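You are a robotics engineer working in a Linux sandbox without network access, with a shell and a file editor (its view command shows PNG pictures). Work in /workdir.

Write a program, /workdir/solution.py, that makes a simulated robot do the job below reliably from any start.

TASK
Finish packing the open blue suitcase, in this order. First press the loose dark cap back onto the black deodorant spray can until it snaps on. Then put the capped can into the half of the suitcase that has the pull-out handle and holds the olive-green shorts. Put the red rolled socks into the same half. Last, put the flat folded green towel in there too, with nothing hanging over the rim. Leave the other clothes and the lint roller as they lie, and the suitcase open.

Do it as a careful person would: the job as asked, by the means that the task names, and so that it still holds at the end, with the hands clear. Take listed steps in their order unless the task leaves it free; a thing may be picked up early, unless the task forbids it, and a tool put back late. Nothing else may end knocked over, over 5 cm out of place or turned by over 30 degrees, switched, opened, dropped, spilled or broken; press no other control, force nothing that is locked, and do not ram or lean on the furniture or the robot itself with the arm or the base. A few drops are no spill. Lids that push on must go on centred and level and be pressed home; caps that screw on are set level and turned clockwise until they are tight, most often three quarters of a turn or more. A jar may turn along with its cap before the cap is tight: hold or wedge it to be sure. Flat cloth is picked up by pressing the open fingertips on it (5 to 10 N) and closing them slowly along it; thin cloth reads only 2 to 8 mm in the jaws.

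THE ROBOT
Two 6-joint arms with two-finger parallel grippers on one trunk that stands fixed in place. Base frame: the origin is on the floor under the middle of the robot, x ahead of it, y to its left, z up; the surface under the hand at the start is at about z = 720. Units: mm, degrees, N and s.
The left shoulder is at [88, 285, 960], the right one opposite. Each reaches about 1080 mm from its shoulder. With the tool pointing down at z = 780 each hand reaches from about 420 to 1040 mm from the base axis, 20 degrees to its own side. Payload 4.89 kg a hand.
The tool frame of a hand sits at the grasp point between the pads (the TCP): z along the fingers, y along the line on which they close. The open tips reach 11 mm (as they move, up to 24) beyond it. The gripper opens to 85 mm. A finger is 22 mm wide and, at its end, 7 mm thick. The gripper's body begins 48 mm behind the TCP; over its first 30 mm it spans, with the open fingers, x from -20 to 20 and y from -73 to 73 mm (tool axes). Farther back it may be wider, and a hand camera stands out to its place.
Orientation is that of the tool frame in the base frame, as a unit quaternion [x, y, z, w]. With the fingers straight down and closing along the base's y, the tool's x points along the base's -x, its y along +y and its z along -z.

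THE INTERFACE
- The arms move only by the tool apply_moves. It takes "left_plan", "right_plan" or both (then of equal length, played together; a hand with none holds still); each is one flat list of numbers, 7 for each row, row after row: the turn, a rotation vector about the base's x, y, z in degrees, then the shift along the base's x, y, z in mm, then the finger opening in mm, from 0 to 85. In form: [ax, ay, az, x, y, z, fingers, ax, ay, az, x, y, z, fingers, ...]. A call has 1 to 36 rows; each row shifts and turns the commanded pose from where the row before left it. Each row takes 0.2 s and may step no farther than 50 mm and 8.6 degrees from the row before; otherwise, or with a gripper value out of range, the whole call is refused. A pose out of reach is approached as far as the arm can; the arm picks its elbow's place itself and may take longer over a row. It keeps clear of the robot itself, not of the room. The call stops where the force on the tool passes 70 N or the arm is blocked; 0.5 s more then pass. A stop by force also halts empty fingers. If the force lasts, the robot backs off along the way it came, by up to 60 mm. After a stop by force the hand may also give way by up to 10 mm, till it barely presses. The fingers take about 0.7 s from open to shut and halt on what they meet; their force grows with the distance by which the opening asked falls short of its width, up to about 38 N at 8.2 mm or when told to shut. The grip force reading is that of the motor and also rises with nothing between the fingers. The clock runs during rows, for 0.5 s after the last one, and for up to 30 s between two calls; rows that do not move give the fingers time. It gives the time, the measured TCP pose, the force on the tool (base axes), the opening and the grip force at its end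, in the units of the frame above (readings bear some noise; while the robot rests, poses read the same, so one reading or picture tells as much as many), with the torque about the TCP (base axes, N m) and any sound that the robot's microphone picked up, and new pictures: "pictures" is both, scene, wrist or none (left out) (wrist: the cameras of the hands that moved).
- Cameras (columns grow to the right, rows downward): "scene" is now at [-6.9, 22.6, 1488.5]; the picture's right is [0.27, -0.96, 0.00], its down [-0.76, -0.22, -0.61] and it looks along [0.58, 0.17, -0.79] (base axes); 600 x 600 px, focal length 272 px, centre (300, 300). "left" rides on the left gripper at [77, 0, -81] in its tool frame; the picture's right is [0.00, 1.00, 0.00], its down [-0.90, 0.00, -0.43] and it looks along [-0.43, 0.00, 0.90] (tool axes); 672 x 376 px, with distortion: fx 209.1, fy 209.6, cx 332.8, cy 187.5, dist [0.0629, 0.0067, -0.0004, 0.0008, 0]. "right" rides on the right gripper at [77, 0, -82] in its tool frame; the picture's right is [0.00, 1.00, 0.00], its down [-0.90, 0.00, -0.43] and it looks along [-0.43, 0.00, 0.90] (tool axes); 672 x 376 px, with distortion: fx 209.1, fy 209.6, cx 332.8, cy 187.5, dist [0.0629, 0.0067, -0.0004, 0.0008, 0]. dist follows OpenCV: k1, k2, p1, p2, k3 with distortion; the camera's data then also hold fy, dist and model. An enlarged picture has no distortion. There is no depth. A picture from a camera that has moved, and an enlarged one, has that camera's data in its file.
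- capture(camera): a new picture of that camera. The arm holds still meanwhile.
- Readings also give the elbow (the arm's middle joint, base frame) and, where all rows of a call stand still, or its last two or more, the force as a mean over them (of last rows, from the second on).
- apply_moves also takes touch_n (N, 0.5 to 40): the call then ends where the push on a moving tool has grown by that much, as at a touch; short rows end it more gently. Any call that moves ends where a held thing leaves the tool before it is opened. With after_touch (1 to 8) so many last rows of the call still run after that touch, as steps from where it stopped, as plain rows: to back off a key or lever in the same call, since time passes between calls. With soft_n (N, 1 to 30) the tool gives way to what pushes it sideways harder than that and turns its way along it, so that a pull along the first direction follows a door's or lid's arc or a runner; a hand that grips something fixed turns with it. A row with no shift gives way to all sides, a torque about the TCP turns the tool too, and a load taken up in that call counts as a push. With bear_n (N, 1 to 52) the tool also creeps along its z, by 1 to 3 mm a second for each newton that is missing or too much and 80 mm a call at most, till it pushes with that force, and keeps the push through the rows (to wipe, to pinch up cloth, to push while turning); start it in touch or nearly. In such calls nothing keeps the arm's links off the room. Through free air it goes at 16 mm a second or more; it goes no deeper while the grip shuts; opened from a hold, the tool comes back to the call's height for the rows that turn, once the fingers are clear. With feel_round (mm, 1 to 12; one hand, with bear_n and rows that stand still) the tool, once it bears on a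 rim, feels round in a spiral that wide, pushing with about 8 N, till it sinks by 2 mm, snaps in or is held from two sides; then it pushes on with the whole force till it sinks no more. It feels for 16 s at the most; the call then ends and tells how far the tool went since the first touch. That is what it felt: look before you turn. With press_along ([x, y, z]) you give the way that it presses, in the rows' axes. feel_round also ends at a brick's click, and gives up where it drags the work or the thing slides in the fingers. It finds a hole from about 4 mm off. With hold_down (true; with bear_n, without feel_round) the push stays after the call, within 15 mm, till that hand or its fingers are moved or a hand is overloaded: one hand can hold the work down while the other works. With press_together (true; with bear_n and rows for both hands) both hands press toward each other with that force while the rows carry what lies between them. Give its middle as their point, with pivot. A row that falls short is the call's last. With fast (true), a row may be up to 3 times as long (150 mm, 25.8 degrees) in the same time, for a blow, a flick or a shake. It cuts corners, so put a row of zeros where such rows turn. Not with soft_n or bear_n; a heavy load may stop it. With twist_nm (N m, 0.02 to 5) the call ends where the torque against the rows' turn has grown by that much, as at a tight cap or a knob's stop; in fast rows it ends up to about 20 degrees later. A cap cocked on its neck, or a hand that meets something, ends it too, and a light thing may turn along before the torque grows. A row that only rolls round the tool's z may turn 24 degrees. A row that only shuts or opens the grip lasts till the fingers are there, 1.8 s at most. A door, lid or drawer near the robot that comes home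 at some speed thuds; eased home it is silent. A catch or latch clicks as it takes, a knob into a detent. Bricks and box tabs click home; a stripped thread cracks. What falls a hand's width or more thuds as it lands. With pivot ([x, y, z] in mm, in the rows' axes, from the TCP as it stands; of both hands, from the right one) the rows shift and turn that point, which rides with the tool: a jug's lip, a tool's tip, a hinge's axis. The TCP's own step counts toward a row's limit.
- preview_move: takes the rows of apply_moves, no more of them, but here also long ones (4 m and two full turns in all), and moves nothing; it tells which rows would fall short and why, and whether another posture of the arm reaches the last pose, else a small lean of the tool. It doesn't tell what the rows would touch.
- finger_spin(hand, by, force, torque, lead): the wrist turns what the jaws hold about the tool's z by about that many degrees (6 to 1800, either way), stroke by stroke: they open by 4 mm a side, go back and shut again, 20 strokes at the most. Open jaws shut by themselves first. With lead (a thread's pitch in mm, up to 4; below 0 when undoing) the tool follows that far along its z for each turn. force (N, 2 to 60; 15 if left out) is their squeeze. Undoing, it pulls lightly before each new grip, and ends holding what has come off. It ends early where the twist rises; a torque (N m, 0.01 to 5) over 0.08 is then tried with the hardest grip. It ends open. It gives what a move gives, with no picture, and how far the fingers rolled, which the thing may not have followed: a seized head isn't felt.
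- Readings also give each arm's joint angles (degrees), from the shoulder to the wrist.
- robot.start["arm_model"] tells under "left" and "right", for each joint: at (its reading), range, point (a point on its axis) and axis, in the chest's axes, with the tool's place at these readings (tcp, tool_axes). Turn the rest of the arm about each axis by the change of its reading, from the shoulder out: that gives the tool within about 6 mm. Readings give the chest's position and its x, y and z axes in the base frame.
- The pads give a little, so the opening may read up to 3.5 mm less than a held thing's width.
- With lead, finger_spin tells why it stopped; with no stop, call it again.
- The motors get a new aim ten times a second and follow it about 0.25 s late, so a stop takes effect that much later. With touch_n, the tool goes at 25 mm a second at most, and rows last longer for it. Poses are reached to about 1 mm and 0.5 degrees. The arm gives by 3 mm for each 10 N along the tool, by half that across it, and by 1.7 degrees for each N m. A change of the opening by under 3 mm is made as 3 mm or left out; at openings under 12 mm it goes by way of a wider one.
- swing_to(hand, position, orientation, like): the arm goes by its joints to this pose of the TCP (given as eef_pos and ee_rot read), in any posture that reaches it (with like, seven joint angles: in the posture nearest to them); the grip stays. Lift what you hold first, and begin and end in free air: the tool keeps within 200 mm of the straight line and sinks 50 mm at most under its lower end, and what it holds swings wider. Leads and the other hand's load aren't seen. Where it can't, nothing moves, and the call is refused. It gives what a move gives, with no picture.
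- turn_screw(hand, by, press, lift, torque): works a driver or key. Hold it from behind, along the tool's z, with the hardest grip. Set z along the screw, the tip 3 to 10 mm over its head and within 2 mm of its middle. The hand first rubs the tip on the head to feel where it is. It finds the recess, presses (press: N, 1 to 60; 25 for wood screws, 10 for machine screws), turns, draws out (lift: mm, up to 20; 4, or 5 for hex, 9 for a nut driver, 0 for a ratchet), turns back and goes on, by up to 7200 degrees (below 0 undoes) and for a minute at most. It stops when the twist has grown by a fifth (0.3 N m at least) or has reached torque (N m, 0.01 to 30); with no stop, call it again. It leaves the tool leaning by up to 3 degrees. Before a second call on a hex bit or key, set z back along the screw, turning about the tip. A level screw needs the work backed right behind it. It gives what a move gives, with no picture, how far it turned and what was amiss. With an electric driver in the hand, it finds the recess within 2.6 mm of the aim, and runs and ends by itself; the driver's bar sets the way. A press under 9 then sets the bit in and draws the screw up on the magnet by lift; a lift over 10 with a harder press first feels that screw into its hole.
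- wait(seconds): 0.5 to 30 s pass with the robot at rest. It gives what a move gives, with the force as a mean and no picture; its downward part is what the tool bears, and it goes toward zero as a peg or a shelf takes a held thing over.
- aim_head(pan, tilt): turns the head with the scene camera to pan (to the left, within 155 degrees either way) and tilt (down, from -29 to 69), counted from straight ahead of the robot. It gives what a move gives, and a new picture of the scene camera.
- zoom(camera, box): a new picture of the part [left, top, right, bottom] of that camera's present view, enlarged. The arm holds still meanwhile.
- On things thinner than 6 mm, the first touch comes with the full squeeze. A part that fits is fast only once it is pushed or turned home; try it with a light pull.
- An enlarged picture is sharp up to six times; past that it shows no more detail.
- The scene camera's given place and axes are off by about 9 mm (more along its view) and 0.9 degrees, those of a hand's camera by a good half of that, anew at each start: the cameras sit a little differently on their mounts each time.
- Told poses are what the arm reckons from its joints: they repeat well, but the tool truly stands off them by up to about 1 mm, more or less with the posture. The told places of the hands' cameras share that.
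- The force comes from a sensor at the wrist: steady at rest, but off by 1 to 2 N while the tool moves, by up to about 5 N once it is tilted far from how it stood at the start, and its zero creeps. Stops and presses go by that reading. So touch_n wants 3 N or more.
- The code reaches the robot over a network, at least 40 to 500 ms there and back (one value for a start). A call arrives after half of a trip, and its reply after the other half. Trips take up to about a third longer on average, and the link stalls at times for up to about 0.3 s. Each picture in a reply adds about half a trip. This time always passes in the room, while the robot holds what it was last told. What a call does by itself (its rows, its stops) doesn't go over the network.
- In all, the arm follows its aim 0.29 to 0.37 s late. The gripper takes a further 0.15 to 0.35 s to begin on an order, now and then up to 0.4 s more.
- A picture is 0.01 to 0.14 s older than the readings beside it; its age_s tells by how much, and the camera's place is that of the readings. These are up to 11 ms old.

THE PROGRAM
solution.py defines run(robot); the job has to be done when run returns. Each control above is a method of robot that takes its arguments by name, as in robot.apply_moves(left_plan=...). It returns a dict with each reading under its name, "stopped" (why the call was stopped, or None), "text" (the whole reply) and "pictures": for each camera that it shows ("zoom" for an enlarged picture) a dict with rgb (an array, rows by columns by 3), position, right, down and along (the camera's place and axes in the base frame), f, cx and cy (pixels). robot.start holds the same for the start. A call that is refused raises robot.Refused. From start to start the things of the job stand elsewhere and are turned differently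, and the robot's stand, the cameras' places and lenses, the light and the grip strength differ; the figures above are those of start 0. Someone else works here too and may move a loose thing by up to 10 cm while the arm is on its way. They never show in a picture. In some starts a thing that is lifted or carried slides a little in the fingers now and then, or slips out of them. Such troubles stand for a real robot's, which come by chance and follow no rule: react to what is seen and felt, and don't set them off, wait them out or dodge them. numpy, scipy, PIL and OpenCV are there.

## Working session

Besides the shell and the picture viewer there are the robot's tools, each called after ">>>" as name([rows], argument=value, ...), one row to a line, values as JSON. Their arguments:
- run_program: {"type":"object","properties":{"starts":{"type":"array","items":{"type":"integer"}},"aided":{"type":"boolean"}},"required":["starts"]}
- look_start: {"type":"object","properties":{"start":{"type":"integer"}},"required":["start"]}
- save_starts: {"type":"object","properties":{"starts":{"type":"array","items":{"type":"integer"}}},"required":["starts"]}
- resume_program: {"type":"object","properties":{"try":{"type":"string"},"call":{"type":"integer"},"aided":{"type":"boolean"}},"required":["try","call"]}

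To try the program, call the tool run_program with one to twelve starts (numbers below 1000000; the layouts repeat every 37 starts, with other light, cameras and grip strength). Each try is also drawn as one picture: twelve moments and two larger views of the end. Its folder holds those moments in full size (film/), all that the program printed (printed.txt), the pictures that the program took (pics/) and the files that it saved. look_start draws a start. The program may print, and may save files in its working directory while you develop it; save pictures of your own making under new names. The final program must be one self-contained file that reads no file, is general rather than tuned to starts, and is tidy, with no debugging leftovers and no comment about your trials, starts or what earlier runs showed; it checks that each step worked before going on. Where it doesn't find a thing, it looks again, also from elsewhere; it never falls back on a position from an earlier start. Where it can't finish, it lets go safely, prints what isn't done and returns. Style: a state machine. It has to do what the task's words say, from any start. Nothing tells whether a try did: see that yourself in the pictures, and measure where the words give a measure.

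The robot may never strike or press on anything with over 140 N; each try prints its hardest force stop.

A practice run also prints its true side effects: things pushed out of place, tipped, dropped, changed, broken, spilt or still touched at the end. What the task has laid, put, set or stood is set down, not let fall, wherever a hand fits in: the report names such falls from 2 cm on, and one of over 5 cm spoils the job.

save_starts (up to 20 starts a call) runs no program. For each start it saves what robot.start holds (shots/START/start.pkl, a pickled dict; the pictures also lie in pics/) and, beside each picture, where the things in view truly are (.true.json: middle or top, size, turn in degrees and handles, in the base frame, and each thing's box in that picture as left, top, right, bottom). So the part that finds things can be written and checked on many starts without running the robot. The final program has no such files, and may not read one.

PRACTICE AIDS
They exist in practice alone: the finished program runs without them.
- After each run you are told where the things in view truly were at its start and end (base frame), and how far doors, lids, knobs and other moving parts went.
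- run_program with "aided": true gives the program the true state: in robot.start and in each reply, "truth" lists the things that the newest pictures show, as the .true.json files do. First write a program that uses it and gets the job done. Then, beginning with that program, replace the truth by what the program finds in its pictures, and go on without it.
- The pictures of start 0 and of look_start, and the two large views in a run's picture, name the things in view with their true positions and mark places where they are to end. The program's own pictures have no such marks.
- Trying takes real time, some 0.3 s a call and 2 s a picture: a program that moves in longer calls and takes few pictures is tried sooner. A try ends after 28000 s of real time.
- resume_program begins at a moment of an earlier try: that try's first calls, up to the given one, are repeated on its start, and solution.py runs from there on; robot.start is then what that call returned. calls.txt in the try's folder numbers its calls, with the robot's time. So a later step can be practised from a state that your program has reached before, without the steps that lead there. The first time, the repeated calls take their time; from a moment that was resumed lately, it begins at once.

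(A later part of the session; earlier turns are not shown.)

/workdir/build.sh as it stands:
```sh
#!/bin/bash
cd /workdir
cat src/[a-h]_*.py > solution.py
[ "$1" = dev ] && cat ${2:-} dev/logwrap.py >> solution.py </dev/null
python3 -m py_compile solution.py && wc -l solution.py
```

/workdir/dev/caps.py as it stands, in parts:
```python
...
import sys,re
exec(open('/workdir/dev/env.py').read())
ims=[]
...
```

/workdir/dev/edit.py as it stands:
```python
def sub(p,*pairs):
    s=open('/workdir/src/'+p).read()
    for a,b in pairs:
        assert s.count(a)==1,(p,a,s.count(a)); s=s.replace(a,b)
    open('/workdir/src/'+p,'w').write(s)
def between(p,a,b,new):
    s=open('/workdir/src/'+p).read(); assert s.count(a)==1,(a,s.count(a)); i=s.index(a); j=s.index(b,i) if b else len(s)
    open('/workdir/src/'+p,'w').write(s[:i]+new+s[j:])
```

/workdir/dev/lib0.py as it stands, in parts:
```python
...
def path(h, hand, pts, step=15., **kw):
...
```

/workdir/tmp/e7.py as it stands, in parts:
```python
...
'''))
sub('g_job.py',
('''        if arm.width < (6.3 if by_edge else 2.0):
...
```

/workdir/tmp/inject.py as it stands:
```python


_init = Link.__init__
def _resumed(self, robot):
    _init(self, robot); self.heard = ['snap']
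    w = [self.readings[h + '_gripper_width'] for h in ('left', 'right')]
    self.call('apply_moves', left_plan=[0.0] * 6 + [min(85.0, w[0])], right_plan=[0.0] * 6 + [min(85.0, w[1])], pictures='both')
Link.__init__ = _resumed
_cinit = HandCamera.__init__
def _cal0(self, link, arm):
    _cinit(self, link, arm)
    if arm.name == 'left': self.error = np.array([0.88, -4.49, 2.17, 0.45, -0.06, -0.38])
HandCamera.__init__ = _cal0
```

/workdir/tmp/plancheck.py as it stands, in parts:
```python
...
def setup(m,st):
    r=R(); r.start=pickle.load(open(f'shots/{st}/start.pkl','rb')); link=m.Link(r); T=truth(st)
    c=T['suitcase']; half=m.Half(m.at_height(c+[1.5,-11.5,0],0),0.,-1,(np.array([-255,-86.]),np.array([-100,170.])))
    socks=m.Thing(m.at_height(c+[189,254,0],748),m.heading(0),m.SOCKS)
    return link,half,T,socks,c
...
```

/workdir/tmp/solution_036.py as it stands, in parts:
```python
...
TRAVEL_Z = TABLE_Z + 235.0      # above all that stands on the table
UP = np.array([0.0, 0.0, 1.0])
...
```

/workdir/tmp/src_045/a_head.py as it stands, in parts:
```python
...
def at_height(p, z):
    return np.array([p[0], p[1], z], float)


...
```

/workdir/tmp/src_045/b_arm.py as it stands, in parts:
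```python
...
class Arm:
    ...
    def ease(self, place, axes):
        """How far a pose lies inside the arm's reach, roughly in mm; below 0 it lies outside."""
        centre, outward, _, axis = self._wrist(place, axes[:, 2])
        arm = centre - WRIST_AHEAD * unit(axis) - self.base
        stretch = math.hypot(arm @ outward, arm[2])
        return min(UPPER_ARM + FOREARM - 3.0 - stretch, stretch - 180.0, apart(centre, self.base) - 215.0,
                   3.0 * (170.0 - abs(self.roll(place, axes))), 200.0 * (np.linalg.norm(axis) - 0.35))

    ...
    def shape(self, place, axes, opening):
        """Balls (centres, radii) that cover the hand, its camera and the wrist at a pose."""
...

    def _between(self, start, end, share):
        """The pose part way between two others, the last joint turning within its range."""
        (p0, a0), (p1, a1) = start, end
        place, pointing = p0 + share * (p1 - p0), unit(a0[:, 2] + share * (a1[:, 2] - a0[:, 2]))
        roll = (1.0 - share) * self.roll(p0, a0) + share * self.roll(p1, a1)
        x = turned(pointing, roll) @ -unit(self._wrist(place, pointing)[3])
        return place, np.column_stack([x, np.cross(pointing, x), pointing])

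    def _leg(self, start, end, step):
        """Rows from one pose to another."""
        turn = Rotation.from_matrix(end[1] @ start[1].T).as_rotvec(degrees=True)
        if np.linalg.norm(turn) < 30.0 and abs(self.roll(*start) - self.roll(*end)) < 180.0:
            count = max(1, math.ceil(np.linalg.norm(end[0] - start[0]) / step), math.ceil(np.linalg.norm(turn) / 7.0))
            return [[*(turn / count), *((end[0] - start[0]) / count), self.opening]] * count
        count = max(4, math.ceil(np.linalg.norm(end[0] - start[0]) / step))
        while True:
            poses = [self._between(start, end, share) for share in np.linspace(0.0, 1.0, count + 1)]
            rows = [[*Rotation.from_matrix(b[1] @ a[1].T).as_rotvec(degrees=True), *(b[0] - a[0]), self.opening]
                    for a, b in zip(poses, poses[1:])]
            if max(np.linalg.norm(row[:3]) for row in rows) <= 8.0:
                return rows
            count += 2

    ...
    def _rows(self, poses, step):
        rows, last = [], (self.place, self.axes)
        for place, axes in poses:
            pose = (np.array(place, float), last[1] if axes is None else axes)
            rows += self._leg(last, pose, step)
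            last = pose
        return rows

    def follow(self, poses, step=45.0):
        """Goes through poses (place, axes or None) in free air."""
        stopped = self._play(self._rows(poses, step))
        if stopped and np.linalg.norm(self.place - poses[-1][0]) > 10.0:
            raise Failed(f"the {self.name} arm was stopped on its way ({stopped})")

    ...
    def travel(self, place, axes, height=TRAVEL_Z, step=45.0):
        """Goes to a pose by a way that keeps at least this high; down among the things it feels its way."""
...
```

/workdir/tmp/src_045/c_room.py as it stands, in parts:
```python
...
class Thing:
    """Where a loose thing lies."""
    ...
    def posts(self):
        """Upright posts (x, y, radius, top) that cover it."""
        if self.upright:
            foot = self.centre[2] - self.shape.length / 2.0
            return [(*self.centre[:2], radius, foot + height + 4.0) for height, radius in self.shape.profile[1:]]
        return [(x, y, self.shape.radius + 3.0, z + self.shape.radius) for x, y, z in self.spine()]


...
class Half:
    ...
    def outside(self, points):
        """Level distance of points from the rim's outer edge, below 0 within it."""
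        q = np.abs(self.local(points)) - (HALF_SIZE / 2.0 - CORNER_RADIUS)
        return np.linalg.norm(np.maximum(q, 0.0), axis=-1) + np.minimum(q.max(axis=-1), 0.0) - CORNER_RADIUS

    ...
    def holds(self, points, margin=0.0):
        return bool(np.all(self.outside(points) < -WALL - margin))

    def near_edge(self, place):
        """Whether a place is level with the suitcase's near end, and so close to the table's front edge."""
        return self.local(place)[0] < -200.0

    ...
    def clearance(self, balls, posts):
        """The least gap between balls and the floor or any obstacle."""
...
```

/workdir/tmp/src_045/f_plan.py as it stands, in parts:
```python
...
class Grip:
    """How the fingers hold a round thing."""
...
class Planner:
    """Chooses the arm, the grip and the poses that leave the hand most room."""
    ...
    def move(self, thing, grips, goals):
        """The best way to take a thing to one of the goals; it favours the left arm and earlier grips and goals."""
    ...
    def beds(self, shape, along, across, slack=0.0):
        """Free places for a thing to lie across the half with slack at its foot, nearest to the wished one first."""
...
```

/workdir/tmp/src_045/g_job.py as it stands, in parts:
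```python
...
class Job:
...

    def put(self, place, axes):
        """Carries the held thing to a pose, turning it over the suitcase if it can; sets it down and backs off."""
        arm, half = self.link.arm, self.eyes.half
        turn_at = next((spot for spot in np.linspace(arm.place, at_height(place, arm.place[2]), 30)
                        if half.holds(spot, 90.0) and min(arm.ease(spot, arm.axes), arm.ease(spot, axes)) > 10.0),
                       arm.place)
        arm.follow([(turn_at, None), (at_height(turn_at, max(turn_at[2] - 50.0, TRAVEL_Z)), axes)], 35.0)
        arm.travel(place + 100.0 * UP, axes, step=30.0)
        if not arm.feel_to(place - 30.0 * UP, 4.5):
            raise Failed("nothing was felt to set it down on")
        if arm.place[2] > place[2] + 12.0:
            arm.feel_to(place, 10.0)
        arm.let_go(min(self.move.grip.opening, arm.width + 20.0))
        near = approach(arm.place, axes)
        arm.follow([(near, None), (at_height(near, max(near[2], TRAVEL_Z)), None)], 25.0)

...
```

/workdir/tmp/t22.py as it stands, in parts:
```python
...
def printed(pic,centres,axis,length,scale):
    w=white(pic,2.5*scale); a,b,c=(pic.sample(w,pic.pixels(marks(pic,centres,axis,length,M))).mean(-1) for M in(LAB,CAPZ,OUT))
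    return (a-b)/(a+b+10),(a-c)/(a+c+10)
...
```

>>> run_program(starts=[1074], aided=true)

```text
start 1074: the program ran to its end; ended at 341 s after 146 calls; force stops 0; side effects: none; picture: runs/047_start1074/film.png
truly, at the start (base frame, mm): deodorant can middle [332.0, 85.0, 797.0], turned -23.0 degrees; suitcase middle [562.0, -184.0, 780.0], turned -90.0 degrees; clean rolled socks middle [750.0, 70.0, 748.0]; folded towel middle [402.0, 600.0, 725.0], its own corners [[507.0, 752.0, 723.0], [499.0, 749.0, 729.0], [500.0, 451.0, 728.0], [503.0, 453.0, 723.0]], 53% lying open; grey lint roller roll middle [582.0, 163.0, 748.0], turned to -0.7 degrees (shut 0.0, open 360.0); dirt-bike t-shirt middle [589.0, 277.0, 726.0], its own corners (two of the hem, then the upper outer ends) [[279.0, 222.0, 731.0], [278.0, 219.0, 727.0], [778.0, 245.0, 725.0], [758.0, 372.0, 732.0]], the middle of its top edge [858.0, 324.0, 722.0], 51% lying open; baggage label middle [578.0, 18.0, 816.0], its own corners [[547.0, 17.0, 794.0], [618.0, 19.0, 798.0], [587.0, 18.0, 829.0], [564.0, 17.0, 835.0]], 24% lying open; lint roller middle [505.0, 158.0, 745.0], turned -86.0 degrees; olive shorts middle [381.0, -156.0, 770.0], its own corners (two of the hem, then the upper outer ends) [[308.0, -39.0, 792.0], [308.0, -257.0, 756.0], [466.0, -234.0, 747.0], [423.0, -24.0, 747.0]], the middle of its top edge [424.0, -155.0, 747.0], 27% lying open; suitcase pull handle middle [457.0, -198.0, 734.0], slid to 0.0 (shut 0.0, open 400.0)
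truly, at the end (base frame, mm): deodorant can middle [743.0, -198.0, 770.0], turned 0.0 degrees; suitcase middle [562.0, -184.0, 780.0], turned -90.0 degrees; clean rolled socks middle [739.0, -68.0, 774.0]; folded towel middle [589.0, -175.0, 755.0], its own corners [[681.0, -60.0, 749.0], [688.0, -33.0, 749.0], [701.0, -269.0, 755.0], [701.0, -285.0, 749.0]], 49% lying open; lock-side suitcase hook middle [405.0, -810.0, 815.0], turned to 90.0 degrees (shut 0.0, open 90.0); suitcase lid middle [562.0, -603.0, 750.0], turned to 180.0 degrees (shut 0.0, open 180.0)
truly, parts that move: grey lint roller roll turns from 0 (shut) to 360 (open) degrees: -0.7 at the start, -0.7 to -0.7 on the way, -0.7 at the end; suitcase pull handle slides from 0 (shut) to 400 (open) mm: 0 at the start, 0 to 0 on the way, 0 at the end; suitcase lid turns from 0 (shut) to 180 (open) degrees: 180 at the start, 180 to 180 on the way, 180 at the end; pull handle release button slides from 0 (shut) to 4 (open) mm: -0 at the start, -0 to -0 on the way, -0 at the end; first lock dial turns from 0 (shut) to 324 (open) degrees: 144 at the start, 144 to 144 on the way, 144 at the end; second lock dial turns from 0 (shut) to 324 (open) degrees: 72 at the start, 72 to 72 on the way, 72 at the end; third lock dial turns from 0 (shut) to 324 (open) degrees: 252 at the start, 252 to 252 on the way, 252 at the end; back left castor turns from 0 (shut) to 360 (open) degrees: 2.3 at the start, 2.3 to 2.7 on the way, 2.7 at the end
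call 58 t 107.3 PACK_CAN: the can slipped out of the fingers
call 83 t 181.8 PACK_CAN: the can slipped out of the fingers
end inspect t 341.1 calls 147 cpu 35
```

```bash
cd /workdir && python3 dev/log.py 047_start1074 54 112 | grep -v zoom | cut -c1-210
cat > dev/probe.py <<'E'
def run(robot):
    s = robot.start
    print({k: s.get(k) for k in ('t', 'right_eef_pos', 'right_ee_rot', 'right_contact_force', 'right_moment', 'right_gripper_width', 'stopped')})
    r = robot.capture(camera='right')
    print([(t['name'], t['centre'], t.get('tilt')) for t in r.get('truth') or [] if t['name'] in ('deodorant can', 'lid')])
    robot.capture(camera='scene')
E
cp dev/probe.py solution.py
```

```text
     > best 0.85 0.28 ; check can 1.4 capped [325.3, 81.6, 803.5] up err [-3.7, -3.4, 6.5]
54 97.0 pack_can touch=4.0 [324.5,80.9,804.0] Fz 0.1 w 84.7  can[329,85,797]t0 cap[329,85,864]t0
55 98.5 pack_can  [324.5,81.0,804.1] Fz 0.2 w 47.5  can[329,86,797]t0 cap[329,86,864]t0
56 100.7 pack_can touch=8.0 [324.1,80.5,839.3] Fz -2.1 w 47.5  can[328,86,832]t0 cap[328,86,899]t0
57 103.1 pack_can  [433.7,80.6,1017.8] Fz -1.6 w 47.5  can[438,85,1011]t0 cap[438,85,1078]t0
58 107.3 pack_can  [630.4,-106.6,997.4] Fz 0.1 w 33.1 stopped in row 18 (left h heard: thud, thud can[570,-341,770]t90 cap[503,-339,770]t90
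     > ! Slipped the can slipped out of the fingers
59 108.7 pack_can  [630.3,-106.7,997.4] Fz 0.1 w 48.5  can[569,-355,770]t90 cap[502,-356,770]t90
60 109.6 pack_can  [630.3,-106.7,997.4] Fz -0.1 w 48.5  can[569,-355,770]t90 cap[502,-356,770]t90
61 112.1 size_up  [672.7,-129.6,967.2] Fz 0.2 w 85.2  can[569,-355,770]t90 cap[502,-356,770]t90
     > best 0.25 0.22 ; best 0.25 0.22 ; spot can left None
63 118.4 size_up  [429.0,639.8,1099.8] Fz 0.5 w 85.2  can[569,-355,770]t90 cap[502,-356,770]t90
     > best 0.27 0.23 ; best 0.27 0.23 ; spot can scene None
65 127.5 size_up aim_head pan=-41.89003727552233 tilt=45.89238446833151 [429.4,639.8,1099.9] Fz 0.6 w 85.2  can[569,-355,770]t90 cap[502,-356,770]t90
     > best 0.48 0.40 ; best 0.67 0.66 ; spot can scene capped [560.1, -365.0, 770.0] -180 err [-8.9, -10.0, 0.0]
67 140.3 size_up  [543.5,-296.1,968.4] Fz 0.6 w 85.2  can[569,-355,770]t90 cap[502,-356,770]t90
     > best 0.16 0.14 ; best 0.86 0.86 ; spot can left capped [560.8, -355.2, 770.0] -180 err [-8.2, -0.2, 0.0] ; plan left o62.0 sl90.0 room -9 z [0.0, -0.5, -0.87] goal [733.0, -206.0, 770.0] ; plan left o0.0
69 144.0 pack_can  [543.9,-295.2,968.2] Fz 0.2 w 0.0  can[569,-355,770]t90 cap[502,-356,770]t90
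70 145.8 pack_can  [561.5,-354.0,916.8] Fz 0.8 w 0.0  can[569,-355,770]t90 cap[502,-356,770]t90
71 149.9 pack_can touch=6.0 [561.0,-353.9,836.7] Fz 0.3 w 0.0  can[569,-355,770]t90 cap[502,-356,770]t90
72 151.9 pack_can touch=3.5 [561.3,-353.9,819.5] Fz 1.8 w 0.0 stopped in row 7 (left ha can[569,-355,770]t90 cap[502,-356,770]t90
73 154.9 pack_can bear_=5.0 [560.4,-315.9,813.2] Fz 6.0 w 0.0  can[569,-336,770]t90 cap[502,-336,770]t90
74 156.1 pack_can  [560.3,-315.8,849.8] Fz 0.2 w 0.0  can[569,-318,770]t90 cap[502,-318,770]t90
75 160.3 pack_can  [514.4,-314.4,967.9] Fz -0.1 w 85.2  can[569,-317,770]t90 cap[502,-317,770]t90
     > best 0.28 0.26 ; best 0.76 0.75 ; spot can left capped [561.6, -317.1, 770.0] 180 err [-7.4, -0.1, 0.0] ; plan left o75.0 sl90.0 room 10 z [0.0, -0.26, -0.97] goal [733.0, -206.0, 770.0]
77 168.7 pack_can  [561.3,-290.6,943.9] Fz 0.7 w 75.1  can[569,-317,770]t90 cap[502,-317,770]t90
     > best 0.71 ; check can 1.4 capped [560.6, -318.1, 770.0] 180 err [-8.4, -1.1, 0.0]
79 173.1 pack_can touch=4.0 [562.1,-292.4,864.1] Fz 1.1 w 75.1  can[569,-317,770]t90 cap[502,-317,770]t90
     > best 0.73 ; check can 0.0 capped [560.6, -318.1, 770.0] 180 err [-8.4, -1.1, 0.0]
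81 178.1 pack_can touch=4.0 [559.3,-318.2,771.8] Fz 0.6 w 75.1  can[569,-317,770]t90 cap[502,-317,770]t90
82 179.7 pack_can  [559.2,-317.9,773.7] Fz 3.2 w 47.5  can[569,-319,770]t90 cap[502,-319,770]t90
83 181.8 pack_can touch=8.0 [559.5,-318.4,806.7] Fz 1.2 w 33.6 stopped in row 7 (left ha can[570,-329,770]t90 cap[502,-328,770]t90
     > ! Slipped the can slipped out of the fingers
84 183.1 pack_can  [559.5,-318.3,806.8] Fz 0.2 w 48.5  can[570,-328,770]t90 cap[502,-327,770]t90
85 185.1 pack_can  [559.4,-318.3,955.3] Fz 0.7 w 48.5  can[570,-328,770]t90 cap[502,-327,770]t90
86 187.9 size_up  [570.6,-271.6,967.2] Fz 0.4 w 85.2  can[570,-328,770]t90 cap[502,-327,770]t90
     > best 0.31 0.27 ; best 0.70 0.70 ; spot can left capped [562.1, -328.6, 770.0] 180 err [-7.9, -0.6, 0.0] ; plan left o62.0 sl90.0 room 8 z [-0.0, -0.5, -0.87] goal [733.0, -206.0, 770.0]
88 193.7 pack_can  [562.2,-277.2,937.7] Fz 0.7 w 62.4  can[570,-328,770]t90 cap[502,-327,770]t90
     > best 0.73 ; check can 1.9 capped [560.5, -329.6, 770.0] 179 err [-9.5, -1.6, 0.0]
90 198.1 pack_can touch=4.0 [561.7,-278.8,857.9] Fz 0.5 w 62.4  can[570,-328,770]t90 cap[502,-327,770]t90
     > best 0.76 ; check can 0.7 capped [561.2, -329.3, 770.0] 179 err [-8.8, -1.3, 0.0]
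92 202.9 pack_can touch=4.0 [562.1,-324.0,779.8] Fz 3.3 w 62.4  can[570,-328,770]t90 cap[502,-327,770]t90
93 204.3 pack_can  [562.0,-324.0,778.8] Fz 2.9 w 47.5  can[570,-329,770]t90 cap[503,-329,770]t90
94 206.5 pack_can touch=8.0 [561.9,-324.6,812.8] Fz -1.6 w 47.5  can[570,-330,804]t90 cap[502,-330,804]t90
95 208.2 pack_can  [561.8,-325.1,958.5] Fz -0.8 w 47.5  can[569,-330,950]t90 cap[502,-330,950]t90
96 211.8 pack_can  [609.0,-292.0,955.5] Fz -1.2 w 47.5  can[612,-284,945]t90 cap[612,-351,946]t90
97 214.0 pack_can  [730.1,-205.0,918.7] Fz -0.8 w 47.5  can[733,-197,909]t90 cap[733,-264,908]t90
98 216.3 pack_can touch=6.0 [731.3,-205.4,879.5] Fz -0.7 w 47.5  can[734,-198,869]t90 cap[734,-265,869]t90
99 221.4 pack_can touch=4.5 [731.2,-206.0,780.0] Fz 1.1 w 47.5 stopped in row 22 (left h can[734,-199,770]t90 cap[734,-266,770]t90
100 222.8 pack_can  [731.2,-206.0,779.9] Fz 0.6 w 61.9  can[741,-198,770]t90 cap[742,-266,770]t90
101 225.1 pack_can  [706.3,-206.1,955.4] Fz -0.4 w 61.9  can[743,-198,770]t90 cap[743,-266,770]t90
102 227.1 pack_can  [708.4,-163.7,966.8] Fz 0.2 w 84.7  can[743,-198,770]t90 cap[743,-266,770]t90
     > best 0.25 0.24 ; best 0.76 0.76 ; spot can left capped [741.6, -206.0, 770.0] -90 err [-1.4, -8.0, 0.0]
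104 234.0 pack_socks  [428.4,639.4,1100.7] Fz 0.5 w 84.7  can[743,-198,770]t90
105 235.7 pack_socks aim_head pan=11.505898463230086 tilt=52.932500336418975 [428.7,639.1,1100.8] Fz 0.4 w 84.7  can[743,-198,770]t90
     > spot socks scene  [751.3, 66.2, 748.0] -173 err [1.3, -3.8, 0.0]
107 240.0 pack_socks  [764.4,19.3,965.6] Fz 0.5 w 84.7  can[743,-198,770]t90 cap[743,-266,770]t90
     > spot socks left  [748.0, 68.2, 748.0] 103 err [-2.0, -1.8, 0.0] ; plan left o80.0 sl90.0 room 14 z [0.0, 0.0, -1.0] goal [738.0, -66.0, 774.0]
109 241.7 pack_socks  [748.4,69.0,930.7] Fz 0.3 w 79.9  can[743,-198,770]t90 cap[743,-266,770]t90
     > spot socks left  [748.4, 66.9, 748.0] 103 err [-1.6, -3.1, 0.0] ; check socks 1.4  [748.4, 66.9, 748.0] 103 err [-1.6, -3.1, 0.0]
111 246.2 pack_socks touch=4.0 [748.6,68.9,844.4] Fz 0.8 w 79.9  can[743,-198,770]t90 cap[743,-266,770]t90
```

>>> resume_program(try="046_start1074", call=77, aided=true)

```text
start 1074: the program ran to its end; ended at 155 s after 2 calls; force stops 0; side effects: deodorant is still touched; deodorant was dropped, not set down; deodorant can was let fall 6 cm into its place; picture: runs/048_start1074/film.png
truly, at the start (base frame, mm): deodorant can middle [332.0, 85.0, 797.0], turned -23.0 degrees; suitcase middle [562.0, -184.0, 780.0], turned -90.0 degrees; clean rolled socks middle [750.0, 70.0, 748.0]; folded towel middle [402.0, 600.0, 725.0], its own corners [[507.0, 752.0, 723.0], [499.0, 749.0, 729.0], [500.0, 451.0, 728.0], [503.0, 453.0, 723.0]], 53% lying open; grey lint roller roll middle [582.0, 163.0, 748.0], turned to -0.7 degrees (shut 0.0, open 360.0); dirt-bike t-shirt middle [589.0, 277.0, 726.0], its own corners (two of the hem, then the upper outer ends) [[279.0, 222.0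, 731.0], [278.0, 219.0, 727.0], [778.0, 245.0, 725.0], [758.0, 372.0, 732.0]], the middle of its top edge [858.0, 324.0, 722.0], 51% lying open; baggage label middle [578.0, 18.0, 816.0], its own corners [[547.0, 17.0, 794.0], [618.0, 19.0, 798.0], [587.0, 18.0, 829.0], [564.0, 17.0, 835.0]], 24% lying open; lint roller middle [505.0, 158.0, 745.0], turned -86.0 degrees; olive shorts middle [381.0, -156.0, 770.0], its own corners (two of the hem, then the upper outer ends) [[308.0, -39.0, 792.0], [308.0, -257.0, 756.0], [466.0, -234.0, 747.0], [423.0, -24.0, 747.0]], the middle of its top edge [424.0, -155.0, 747.0], 27% lying open; suitcase pull handle middle [457.0, -198.0, 734.0], slid to 0.0 (shut 0.0, open 400.0)
truly, at the end (base frame, mm): deodorant can middle [734.0, -200.0, 770.0], turned -1.0 degrees; suitcase middle [562.0, -184.0, 780.0], turned -90.0 degrees; clean rolled socks middle [750.0, 70.0, 748.0]; folded towel middle [402.0, 600.0, 725.0], its own corners [[507.0, 752.0, 723.0], [499.0, 749.0, 729.0], [500.0, 451.0, 728.0], [503.0, 453.0, 723.0]], 53% lying open; lid middle [733.0, -268.0, 770.0], turned 179.0 degrees; back right wheel middle [872.0, -345.0, 754.0], turned to 0.0 degrees (shut 0.0, open 360.0); back left castor middle [852.0, -39.0, 754.0], turned to 2.3 degrees (shut 0.0, open 360.0); back left wheel middle [872.0, -49.0, 754.0], turned to -0.0 degrees (shut 0.0, open 360.0); baggage label middle [578.0, 18.0, 816.0], its own corners [[547.0, 17.0, 794.0], [618.0, 19.0, 798.0], [588.0, 18.0, 829.0], [564.0, 17.0, 835.0]], 24% lying open; suitcase pull handle middle [457.0, -198.0, 734.0], slid to 0.0 (shut 0.0, open 400.0); olive shorts middle [381.0, -156.0, 770.0], its own corners (two of the hem, then the upper outer ends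) [[308.0, -39.0, 792.0], [308.0, -257.0, 756.0], [467.0, -234.0, 747.0], [424.0, -23.0, 747.0]], the middle of its top edge [424.0, -155.0, 747.0], 27% lying open; grey lint roller roll middle [582.0, 163.0, 748.0], turned to -0.7 degrees (shut 0.0, open 360.0); lint roller middle [505.0, 158.0, 745.0], turned -86.0 degrees; suitcase lid middle [562.0, -603.0, 750.0], turned to 180.0 degrees (shut 0.0, open 180.0)
truly, parts that move: grey lint roller roll turns from 0 (shut) to 360 (open) degrees: -0.7 at the start, -0.7 to -0.7 on the way, -0.7 at the end; suitcase pull handle slides from 0 (shut) to 400 (open) mm: 0 at the start, 0 to 0 on the way, 0 at the end; suitcase lid turns from 0 (shut) to 180 (open) degrees: 180 at the start, 180 to 180 on the way, 180 at the end; pull handle release button slides from 0 (shut) to 4 (open) mm: -0 at the start, -0 to -0 on the way, -0 at the end; back left castor turns from 0 (shut) to 360 (open) degrees: 2.3 at the start, 2.3 to 2.3 on the way, 2.3 at the end; back left wheel turns from 0 (shut) to 360 (open) degrees: -0 at the start, -0 to -0 on the way, -0 at the end; back right wheel turns from 0 (shut) to 360 (open) degrees: 0 at the start, 0 to 0 on the way, 0 at the end
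{'t': 155.0, 'right_eef_pos': [734.1, -204.6, 772.3], 'right_ee_rot': [0.709, -0.705, 0.002, -0.001], 'right_contact_force': [0.1, -0.4, 0.7], 'right_moment': [0.08, 0.04, 0.01], 'right_gripper_width': 48.0, 'stopped': "stopped in row 23 (right hand): the force on the tool changed by as much as was asked; the commanded pose now lies on the row's line, as far along as the tool got"}
[('deodorant can', [734.0, -200.0, 770.0], 90), ('lid', [733.0, -268.0, 770.0], 90)]
```

```bash
cd /workdir && cat > dev/probe.py <<'E'
def run(robot):
    s = robot.start
    print(s['text'][:900])
    r = robot.capture(camera='scene')
    print([(t['name'], t['centre'], t.get('tilt')) for t in r.get('truth') or [] if t['name'] in ('deodorant can', 'lid')])
    robot.capture(camera='left'); robot.capture(camera='right')
E
cp dev/probe.py solution.py
```

```text
(no output)
```

>>> resume_program(try="046_start1074", call=58, aided=true)

```text
start 1074: the program ran to its end; ended at 107 s after 3 calls; force stops 0; side effects: deodorant was dropped, not set down; deodorant can was let fall 6 cm into its place; picture: runs/049_start1074/film.png
truly, at the start (base frame, mm): deodorant can middle [332.0, 85.0, 797.0], turned -23.0 degrees; suitcase middle [562.0, -184.0, 780.0], turned -90.0 degrees; clean rolled socks middle [750.0, 70.0, 748.0]; folded towel middle [402.0, 600.0, 725.0], its own corners [[507.0, 752.0, 723.0], [499.0, 749.0, 729.0], [500.0, 451.0, 728.0], [503.0, 453.0, 723.0]], 53% lying open; grey lint roller roll middle [582.0, 163.0, 748.0], turned to -0.7 degrees (shut 0.0, open 360.0); dirt-bike t-shirt middle [589.0, 277.0, 726.0], its own corners (two of the hem, then the upper outer ends) [[279.0, 222.0, 731.0], [278.0, 219.0, 727.0], [778.0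, 245.0, 725.0], [758.0, 372.0, 732.0]], the middle of its top edge [858.0, 324.0, 722.0], 51% lying open; baggage label middle [578.0, 18.0, 816.0], its own corners [[547.0, 17.0, 794.0], [618.0, 19.0, 798.0], [587.0, 18.0, 829.0], [564.0, 17.0, 835.0]], 24% lying open; lint roller middle [505.0, 158.0, 745.0], turned -86.0 degrees; olive shorts middle [381.0, -156.0, 770.0], its own corners (two of the hem, then the upper outer ends) [[308.0, -39.0, 792.0], [308.0, -257.0, 756.0], [466.0, -234.0, 747.0], [423.0, -24.0, 747.0]], the middle of its top edge [424.0, -155.0, 747.0], 27% lying open; suitcase pull handle middle [457.0, -198.0, 734.0], slid to 0.0 (shut 0.0, open 400.0)
truly, at the end (base frame, mm): deodorant can middle [719.0, -194.0, 770.0], turned 49.0 degrees; suitcase middle [562.0, -184.0, 780.0], turned -90.0 degrees; clean rolled socks middle [750.0, 70.0, 748.0]; folded towel middle [402.0, 600.0, 725.0], its own corners [[507.0, 752.0, 723.0], [499.0, 749.0, 729.0], [500.0, 451.0, 728.0], [503.0, 453.0, 723.0]], 53% lying open; baggage label middle [578.0, 18.0, 816.0], its own corners [[547.0, 17.0, 794.0], [618.0, 19.0, 798.0], [588.0, 18.0, 829.0], [564.0, 17.0, 835.0]], 24% lying open; lid middle [770.0, -237.0, 770.0], turned -131.0 degrees; lock-side suitcase hook middle [405.0, -810.0, 815.0], turned to 90.0 degrees (shut 0.0, open 90.0); suitcase pull handle middle [457.0, -198.0, 734.0], slid to 0.0 (shut 0.0, open 400.0); olive shorts middle [381.0, -156.0, 770.0], its own corners (two of the hem, then the upper outer ends) [[308.0, -39.0, 792.0], [308.0, -257.0, 756.0], [467.0, -234.0, 747.0], [424.0, -23.0, 747.0]], the middle of its top edge [424.0, -155.0, 747.0], 27% lying open; suitcase lid middle [562.0, -603.0, 750.0], turned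 to 180.0 degrees (shut 0.0, open 180.0); grey lint roller roll middle [582.0, 163.0, 748.0], turned to -0.7 degrees (shut 0.0, open 360.0); lint roller middle [505.0, 158.0, 745.0], turned -86.0 degrees
truly, parts that move: grey lint roller roll turns from 0 (shut) to 360 (open) degrees: -0.7 at the start, -0.7 to -0.7 on the way, -0.7 at the end; suitcase pull handle slides from 0 (shut) to 400 (open) mm: 0 at the start, 0 to 0 on the way, 0 at the end; suitcase lid turns from 0 (shut) to 180 (open) degrees: 180 at the start, 180 to 180 on the way, 180 at the end; pull handle release button slides from 0 (shut) to 4 (open) mm: -0 at the start, -0 to -0 on the way, -0 at the end; back left castor turns from 0 (shut) to 360 (open) degrees: 2.3 at the start, 2.3 to 2.3 on the way, 2.3 at the end; back left wheel turns from 0 (shut) to 360 (open) degrees: -0 at the start, -0 to -0 on the way, -0 at the end; back right wheel turns from 0 (shut) to 360 (open) degrees: 0 at the start, 0 to 0 on the way, 0 at the end; lock-side suitcase hook turns from 0 (shut) to 90 (open) degrees: 90 at the start, 90 to 90 on the way, 90 at the end
t: 106.7
left_eef_pos: [631.2, -107.6, 1013.0]
left_ee_rot: [-0.238, 0.832, -0.296, -0.405]
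left_contact_force: [1.5, 0.0, 0.2]
left_moment: [-0.06, 0.15, -0.11]
left_gripper_width: 32.9
left_grasp_force: 0.0
left_joint angles: [17.6, 45.9, 0.0, 54.4, 69.1, 35.6, 33.2]
left_elbow: [349.1, 321.0, 1256.0]
right_eef_pos: [429.9, -639.4, 1099.8]
right_ee_rot: [0.001, 1.0, 0.0, 0.0]
right_contact_force: [0.1, -0.1, -0.6]
right_moment: [-0.01, 0.04, 0.01]
right_gripper_width: 85.2
right_grasp_force: 0.0
right_joint angles: [-48.8, -11.1, 0.0, 106.2, 95.1, 90.0, -48.7]
right_elbow: [11.8, -354.0, 1377.1]
left joints allow a turn about the tool's z of: [200.0, -140.0]
chest position: [0.2, -0.1, 960.0]
chest axes: [[1.0, 0.0, 0.0], [0.0, 1.0, 0.0], [0.0, 0.0, 1.0]]
head pan, tilt: [12.2, 49.3]
heard: thud, thud
stopped in row 11 (left hand): the held thing left the tool; the commanded pose is no
[('deodorant can', [723.0, -189.0, 770.0], 90), ('lid', [774.0, -233.0, 770.0], 90)]
```

```bash
cd /workdir && ./build.sh >/dev/null && cat > tmp/slips2.py <<'E'
import glob,json,numpy as np,os
from scipy.spatial.transform import Rotation as R
for f in sorted(glob.glob('runs/0*/log.jsonl')):
    run=f.split('/')[1]; pr=open(os.path.dirname(f)+'/printed.txt').read()
    if 'DROP' in pr: continue
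    L=[json.loads(l) for l in open(f)]
    for i,d in enumerate(L):
        if 'left the tool' in (d.get('stopped') or '') and d.get('state')=='pack_can':
            h='right' if 'right_plan' in d['kw'] else 'left'
            g=next(x for x in L[i::-1] if 'stopped' in x and x['kw'].get('touch_n')==8.0)
            tilt=np.degrees(np.arccos(np.clip((R.from_quat(d[h+'_ee_rot'])*R.from_quat(g[h+'_ee_rot']).inv()).apply([0,0,1])[2],-1,1)))
            c0=[t for x in L[:L.index(g)] for t in x.get('truth') or [] if t['name']=='deodorant can']
            c=[t for t in d.get('truth') or [] if t['name']=='deodorant can']
            print(run.ljust(14),d['n'],np.round(d[h+'_eef_pos']),'from tilt',c0 and c0[-1].get('tilt'),'turned %.0f'%tilt,d['heard'],c and (c[0]['centre'],c[0].get('tilt')))
E
python3 tmp/slips2.py; for s in 045_start1058 045_start1061 045_start1062 046_start1073 046_start1080; do echo $s $(sed -n 54,62p runs/$s/calls.txt | awk '{print $1":"$2}' | tr '\n' ' '); done
```

```text
045_start1058 54:99.6 55:101.9 56:104.0 57:106.5 58:109.1 59:110.6 60:111.5 61:114.2 62:114.3
045_start1061 54:103.1 55:104.9 56:107.1 57:109.5 58:116.3 59:118.3 60:119.7 61:120.7 62:122.8
045_start1062 54:114.9 55:119.8 56:121.8 57:124.3 58:126.7 59:131.2 60:132.8 61:134.0 62:136.7
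046_start1073 54:97.7 55:102.3 56:104.0 57:106.2 58:108.5 59:111.1 60:112.5 61:113.4 62:116.6
046_start1080 54:115.2 55:117.0 56:119.4 57:121.2 58:122.8 59:124.3 60:127.7 61:128.1 62:130.0Traceback (most recent call last):
  File "/workdir/tmp/slips2.py", line 10, in <module>
    g=next(x for x in L[i::-1] if 'stopped' in x and x['kw'].get('touch_n')==8.0)
StopIteration
```

```bash
cd /workdir && sed -i "s/g=next(x for x in L\[i::-1\] if 'stopped' in x and x\['kw'\].get('touch_n')==8.0)/g=next(x for x in L[i-1::-1] if 'stopped' in x and x['kw'].get('touch_n')==4.0)/" tmp/slips2.py && python3 tmp/slips2.py 2>&1 | cut -c1-170
```

```text
016_start104   57 [716. -98. 956.] from tilt 0 turned 90 ['heard: thud'] ([741.0, -57.0, 770.0], 90)
016_start13    58 [ 682. -160.  956.] from tilt 0 turned 90 ['heard: thud, thud'] ([657.0, -139.0, 770.0], 90)
016_start13    109 [ 662. -134.  922.] from tilt 90 turned 0 [] ([645.0, -128.0, 770.0], 90)
016_start13    120 [ 644. -118.  904.] from tilt 90 turned 0 [] ([638.0, -118.0, 770.0], 90)
016_start13    131 [ 638. -114.  926.] from tilt 90 turned 0 ['heard: thud'] ([633.0, -118.0, 770.0], 90)
016_start13    142 [ 632. -113.  903.] from tilt 90 turned 0 [] ([638.0, -116.0, 770.0], 90)
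019_start104   56 [631.  -6. 964.] from tilt 0 turned 90 ['heard: thud'] ([554.0, -59.0, 770.0], 90)
019_start200   57 [ 734. -108.  953.] from tilt 0 turned 90 ['heard: thud, thud'] ([742.0, -87.0, 770.0], 90)
019_start204   57 [604.   0. 995.] from tilt 0 turned 38 ['heard: thud, thud'] ([539.0, -83.0, 770.0], 90)
019_start206   55 [359.  66. 967.] from tilt 0 turned 0 [] ([304.0, 60.0, 797.0], 1)
019_start206   70 [ 694. -186.  956.] from tilt 0 turned 90 ['heard: thud, thud'] ([654.0, -179.0, 770.0], 90)
024_start312   58 [632. -54. 976.] from tilt 0 turned 90 ['heard: thud'] ([491.0, -123.0, 770.0], 90)
034_start1041  60 [ 685. -205.  869.] from tilt 0 turned 90 ['heard: thud'] ([690.0, -203.0, 770.0], 90)
034_start1041  72 [ 691. -195.  924.] from tilt 90 turned 0 [] ([705.0, -189.0, 770.0], 90)
034_start2036  58 [ 632. -106. 1000.] from tilt 0 turned 55 ['heard: thud, thud'] ([594.0, -260.0, 770.0], 90)
034_start2086  66 [581. -93. 995.] from tilt 0 turned 69 ['heard: thud, thud'] ([541.0, -326.0, 770.0], 90)
037_start1056  59 [ 633.  -55. 1006.] from tilt 0 turned 37 ['heard: thud, thud'] ([595.0, -176.0, 770.0], 90)
037_start1056  73 [ 602. -200.  902.] from tilt 90 turned 0 [] ([606.0, -208.0, 770.0], 90)
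047_start1074  58 [ 630. -107.  997.] from tilt 0 turned 62 ['heard: thud, thud'] ([570.0, -341.0, 770.0], 90)
047_start1074  83 [ 560. -318.  807.] from tilt 90 turned 0 [] ([570.0, -329.0, 770.0], 90)
```

```bash
cd /workdir && cat tmp/plancheck.py | head -40
```

```text
import importlib.util,pickle,json,glob,numpy as np,sys
def load(p,n):
    sp=importlib.util.spec_from_file_location(n,p); m=importlib.util.module_from_spec(sp); sys.modules[n]=m; sp.loader.exec_module(m); return m
old,new=load('tmp/solution_036.py','old'),load('solution.py','new')
class R: pass
def truth(st):
    T={}
    for f in glob.glob(f'shots/{st}/**/*.true.json',recursive=True):
        j=json.load(open(f))
        for t in (j if isinstance(j,list) else j.get('things',j.get('truth'))): T[t['name']]=np.array(t['centre'],float)
    return T
def setup(m,st):
    r=R(); r.start=pickle.load(open(f'shots/{st}/start.pkl','rb')); link=m.Link(r); T=truth(st)
    c=T['suitcase']; half=m.Half(m.at_height(c+[1.5,-11.5,0],0),0.,-1,(np.array([-255,-86.]),np.array([-100,170.])))
    socks=m.Thing(m.at_height(c+[189,254,0],748),m.heading(0),m.SOCKS)
    return link,half,T,socks,c
if __name__=='__main__':
  for st in range(37):
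    out=[]
    for m in (old,new):
        link,half,T,socks,c=setup(m,st)
        if 'deodorant can' not in T: break
        can=m.Thing(T['deodorant can'],m.UP,m.BARE_CAN); cap=m.Thing(m.at_height(c+[-161.5,244,0],741.5),m.UP,m.CAP)
        a=m.Planner(link.arms,half,can.posts()+socks.posts()).move(cap,[m.Grip(62.,s,8.5) for s in (0.,-14.,-26.)],[cap])
        can=m.Thing(m.at_height(can.centre,803.5),m.UP,m.CAPPED_CAN); P=m.Planner(link.arms,half,socks.posts())
        b=P.move(can,[m.Grip(85.,s) for s in (65.,55.,45.)],P.beds(m.CAPPED_CAN,175,-10,83))
        sl=''
        if m is new:
            link.readings[b.arm.name+'_eef_pos']=b.grasp[0]+35*m.UP; link.readings[b.arm.name+'_ee_rot']=m.Rotation.from_matrix(b.grasp[1]).as_quat(); b.arm.opening=33.
            sl=(bool(half.near_edge(can.centre)),P.clear_way(b.arm,can,m.at_height(b.arm.place,1018)+[110,0,0]))
        else: sl=(bool(half.local(can.centre)[0]<-200),P.room_round(can.shifted(np.array([110,0,0.])))>=12)
        out.append(f"cap {a.arm.name[0]} {a.grip.slant:.0f} {m.azimuth(a.grasp[1][:,0]):.0f} r{a.room:.0f} can {b.arm.name[0]} {b.grip.slant:.0f} {m.azimuth(b.grasp[1][:,0]):.0f} r{b.room:.0f} {[int(v) for v in sl]}")
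    print(st,out[0] if out else None,'' if len(set(out))<2 else '| '+out[1])
```

```bash
cd /workdir && python3 - <<'E'
import sys; sys.path.insert(0,'/workdir/dev')
from edit import between
between('g_job.py','''    def put(self, place, axes):''','''        arm.travel(place + 100.0 * UP, axes, step=30.0)''','''    def put(self, place, axes):
        """Carries the held thing to a pose, turning it from the suitcase's rim on; sets it down and backs off."""
        arm, half = self.link.arm, self.eyes.half
        way = np.linspace(arm.place, at_height(place, arm.place[2]), 60)
        rim = next((spot for spot in way if half.outside(spot) < 15.0), arm.place)
        arm.follow([(rim, None), (at_height(place, max(rim[2] - 50.0, TRAVEL_Z)), axes)], 35.0)
''')
E
./build.sh && cat > tmp/carrycheck.py <<'E'
import sys; sys.path.insert(0,'tmp')
from plancheck import *
m=new
for st in range(37):
    link,half,T,socks,c=setup(m,st)
    if 'deodorant can' not in T: continue
    can=m.Thing(m.at_height(T['deodorant can'],803.5),m.UP,m.CAPPED_CAN); P=m.Planner(link.arms,half,socks.posts())
    b=P.move(can,[m.Grip(85.,s) for s in (65.,55.,45.)],P.beds(m.CAPPED_CAN,175,-10,83)); arm=b.arm
    p=m.at_height(b.grasp[0],1018.5)+[110*bool(half.near_edge(can.centre)),0,0]; A=b.grasp[1]
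    link.readings[arm.name+'_eef_pos']=p; link.readings[arm.name+'_ee_rot']=m.Rotation.from_matrix(A).as_quat(); arm.opening=33.
    place,axes=b.release
    rim=next((s for s in np.linspace(p,m.at_height(place,p[2]),60) if half.outside(s)<15),p)
    rows=arm._rows([(rim,None),(m.at_height(place,968.5),axes)],35.)
    ax=A.T@m.UP; ease=[];cl=[];foot=[];inside=None
    for r in rows:
        p=p+r[3:6]; A=m.Rotation.from_rotvec(r[:3],degrees=True).as_matrix()@A; a=A@ax
        ease.append(arm.ease(p,A)); cl.append(half.clearance(arm.shape(p,A,48.),[]))
        foot.append((p-a*83.5)[2]-24*np.hypot(a[0],a[1])-840)
        if inside is None and half.holds(p,24): inside=np.degrees(np.arccos(a[2]))
    print(st,arm.name[0],len(rows),'ease %.0f clear %.0f foot %.0f tilt inside %.0f'%(min(ease),min(cl),min(foot),inside),end=' | ' if st%2==0 else '\n')
E
python3 tmp/carrycheck.py
```

```text
1505 solution.py
0 l 28 ease 61 clear 123 foot 85 tilt inside 39 | 1 l 27 ease 38 clear 123 foot 85 tilt inside 40
2 l 26 ease 11 clear 130 foot 84 tilt inside 33 | 3 l 25 ease 38 clear 123 foot 84 tilt inside 34
4 l 27 ease 26 clear 123 foot 85 tilt inside 34 | 5 l 26 ease 66 clear 123 foot 84 tilt inside 34
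6 l 27 ease 51 clear 123 foot 85 tilt inside 41 | 7 l 27 ease 56 clear 123 foot 85 tilt inside 35
8 l 29 ease 41 clear 123 foot 86 tilt inside 41 | 9 l 24 ease 65 clear 123 foot 84 tilt inside 36
10 l 25 ease 27 clear 123 foot 85 tilt inside 35 | 11 l 26 ease 38 clear 123 foot 84 tilt inside 34
12 l 29 ease 46 clear 123 foot 86 tilt inside 40 | 13 l 25 ease 73 clear 123 foot 84 tilt inside 35
14 l 27 ease 38 clear 123 foot 85 tilt inside 40 | 15 l 27 ease 57 clear 123 foot 85 tilt inside 41
16 l 26 ease 63 clear 123 foot 85 tilt inside 35 | 17 l 30 ease 42 clear 123 foot 86 tilt inside 40
18 l 26 ease 80 clear 123 foot 84 tilt inside 32 | 19 l 28 ease 57 clear 123 foot 85 tilt inside 41
20 l 25 ease 62 clear 123 foot 85 tilt inside 36 | 21 l 26 ease 38 clear 123 foot 85 tilt inside 35
22 l 26 ease 38 clear 123 foot 84 tilt inside 34 | 23 l 26 ease 52 clear 123 foot 84 tilt inside 32
24 l 28 ease 57 clear 123 foot 85 tilt inside 41 | 25 l 26 ease 26 clear 123 foot 85 tilt inside 34
26 l 25 ease 69 clear 123 foot 84 tilt inside 35 | 27 l 24 ease 80 clear 123 foot 84 tilt inside 34
28 l 26 ease 61 clear 123 foot 85 tilt inside 36 | 29 l 25 ease 38 clear 123 foot 84 tilt inside 34
30 l 28 ease 56 clear 123 foot 85 tilt inside 35 | 31 l 29 ease 42 clear 123 foot 86 tilt inside 41
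32 l 27 ease 27 clear 123 foot 85 tilt inside 42 | 33 l 26 ease 69 clear 123 foot 84 tilt inside 35
34 l 26 ease 67 clear 123 foot 84 tilt inside 33 | 35 l 27 ease 11 clear 130 foot 85 tilt inside 40
36 l 27 ease 61 clear 123 foot 85 tilt inside 40 | 
```

```bash
cd /workdir && python3 - <<'E'
import sys; sys.path.insert(0,'/workdir/dev')
from edit import between,sub
between('g_job.py','''    def put(self, place, axes):''','''        arm.travel(place + 100.0 * UP, axes, step=30.0)''','''    def put(self, place, axes):
        """Carries the held thing to a pose, turning it mostly over the suitcase; sets it down and backs off."""
        arm, half = self.link.arm, self.eyes.half
        start, end = (arm.place, arm.axes), (at_height(place, max(arm.place[2] - 50.0, TRAVEL_Z)), axes)
        inside = next((spot for spot in np.linspace(start[0], end[0], 30) if half.holds(spot, 40.0)), start[0])
        arm.follow([(inside, arm.between(start, end, 0.3)[1]), end], 35.0)
''')
sub('b_arm.py',('def _between(','def between('),('self._between(','self.between('))
s=open('tmp/carrycheck.py').read()
a=s.index('    rim=next'); b=s.index('    ax=A.T')
s=s[:a]+'''    st_,en=(p,A),(m.at_height(place,968.5),axes)
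    ins=next((s for s in np.linspace(p,en[0],30) if half.holds(s,40)),p)
    rows=arm._rows([(ins,arm.between(st_,en,0.3)[1]),en],35.); rimrows=0
'''+s[b:].replace("        if inside is None and","        rimrows+=-34.5<half.outside(p)<24\n        if inside is None and").replace("len(rows),","len(rows),'rim',rimrows,")
open('tmp/carrycheck.py','w').write(s)
E
./build.sh && python3 tmp/carrycheck.py | head -12;  python3 tmp/carrycheck.py | tr '|' '\n' | awk 'NF{if($7<e||!e)e=$7; if($11<f||!f)f=$11; if($14<t||!t)t=$14} END{print "min ease",e,"foot",f,"tilt",t}'
```

```text
1505 solution.py
0 l 22 rim 3 ease 64 clear 123 foot 79 tilt inside 41 | 1 l 23 rim 3 ease 38 clear 123 foot 79 tilt inside 42
2 l 22 rim 3 ease 11 clear 124 foot 77 tilt inside 44 | 3 l 23 rim 3 ease 38 clear 123 foot 79 tilt inside 39
4 l 22 rim 3 ease 26 clear 123 foot 78 tilt inside 40 | 5 l 22 rim 2 ease 69 clear 123 foot 77 tilt inside 38
6 l 24 rim 3 ease 51 clear 123 foot 79 tilt inside 42 | 7 l 25 rim 3 ease 60 clear 123 foot 79 tilt inside 43
8 l 25 rim 3 ease 50 clear 123 foot 82 tilt inside 47 | 9 l 24 rim 3 ease 68 clear 123 foot 79 tilt inside 39
10 l 22 rim 3 ease 27 clear 123 foot 78 tilt inside 40 | 11 l 22 rim 2 ease 38 clear 123 foot 77 tilt inside 38
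12 l 25 rim 3 ease 53 clear 123 foot 81 tilt inside 45 | 13 l 22 rim 3 ease 74 clear 123 foot 77 tilt inside 37
14 l 23 rim 3 ease 38 clear 123 foot 80 tilt inside 42 | 15 l 25 rim 3 ease 61 clear 123 foot 79 tilt inside 43
16 l 23 rim 3 ease 66 clear 123 foot 78 tilt inside 40 | 17 l 25 rim 4 ease 49 clear 123 foot 82 tilt inside 47
18 l 22 rim 3 ease 80 clear 123 foot 76 tilt inside 36 | 19 l 26 rim 4 ease 60 clear 123 foot 80 tilt inside 44
20 l 23 rim 3 ease 65 clear 123 foot 78 tilt inside 41 | 21 l 24 rim 4 ease 38 clear 123 foot 81 tilt inside 43
22 l 23 rim 3 ease 38 clear 123 foot 77 tilt inside 38 | 23 l 22 rim 3 ease 52 clear 123 foot 76 tilt inside 41
min ease 11 foot 76 tilt 36
```

```bash
cd /workdir && sed -i 's/arm.between(start, end, 0.3)\[1\]/arm.between(start, end, 0.2)[1]/' src/g_job.py && sed -i 's/en,0.3)/en,0.2)/' tmp/carrycheck.py && ./build.sh && python3 tmp/carrycheck.py | tr '|' '\n' | awk 'NF{if($7<e||!e)e=$7; if($11<f||!f)f=$11; if($14<t||!t)t=$14; if($14>T)T=$14} END{print "min ease",e,"foot",f,"tilt",t,T}' && python3 dev/mkinject.py "{0:[('pack_can',2,0.08)],4:[('pack_can',2,0.13)],9:[('pack_can',2,0.17)],17:[('pack_can',2,0.2)],20:[('pack_can',2,0.25)],27:[('pack_can',2,0.6)],35:[('pack_can',2,0.85)]}" && ./build.sh dev tmp/inject.py
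```

```text
1505 solution.py
min ease 11 foot 69 tilt 24 36
1585 solution.py
```

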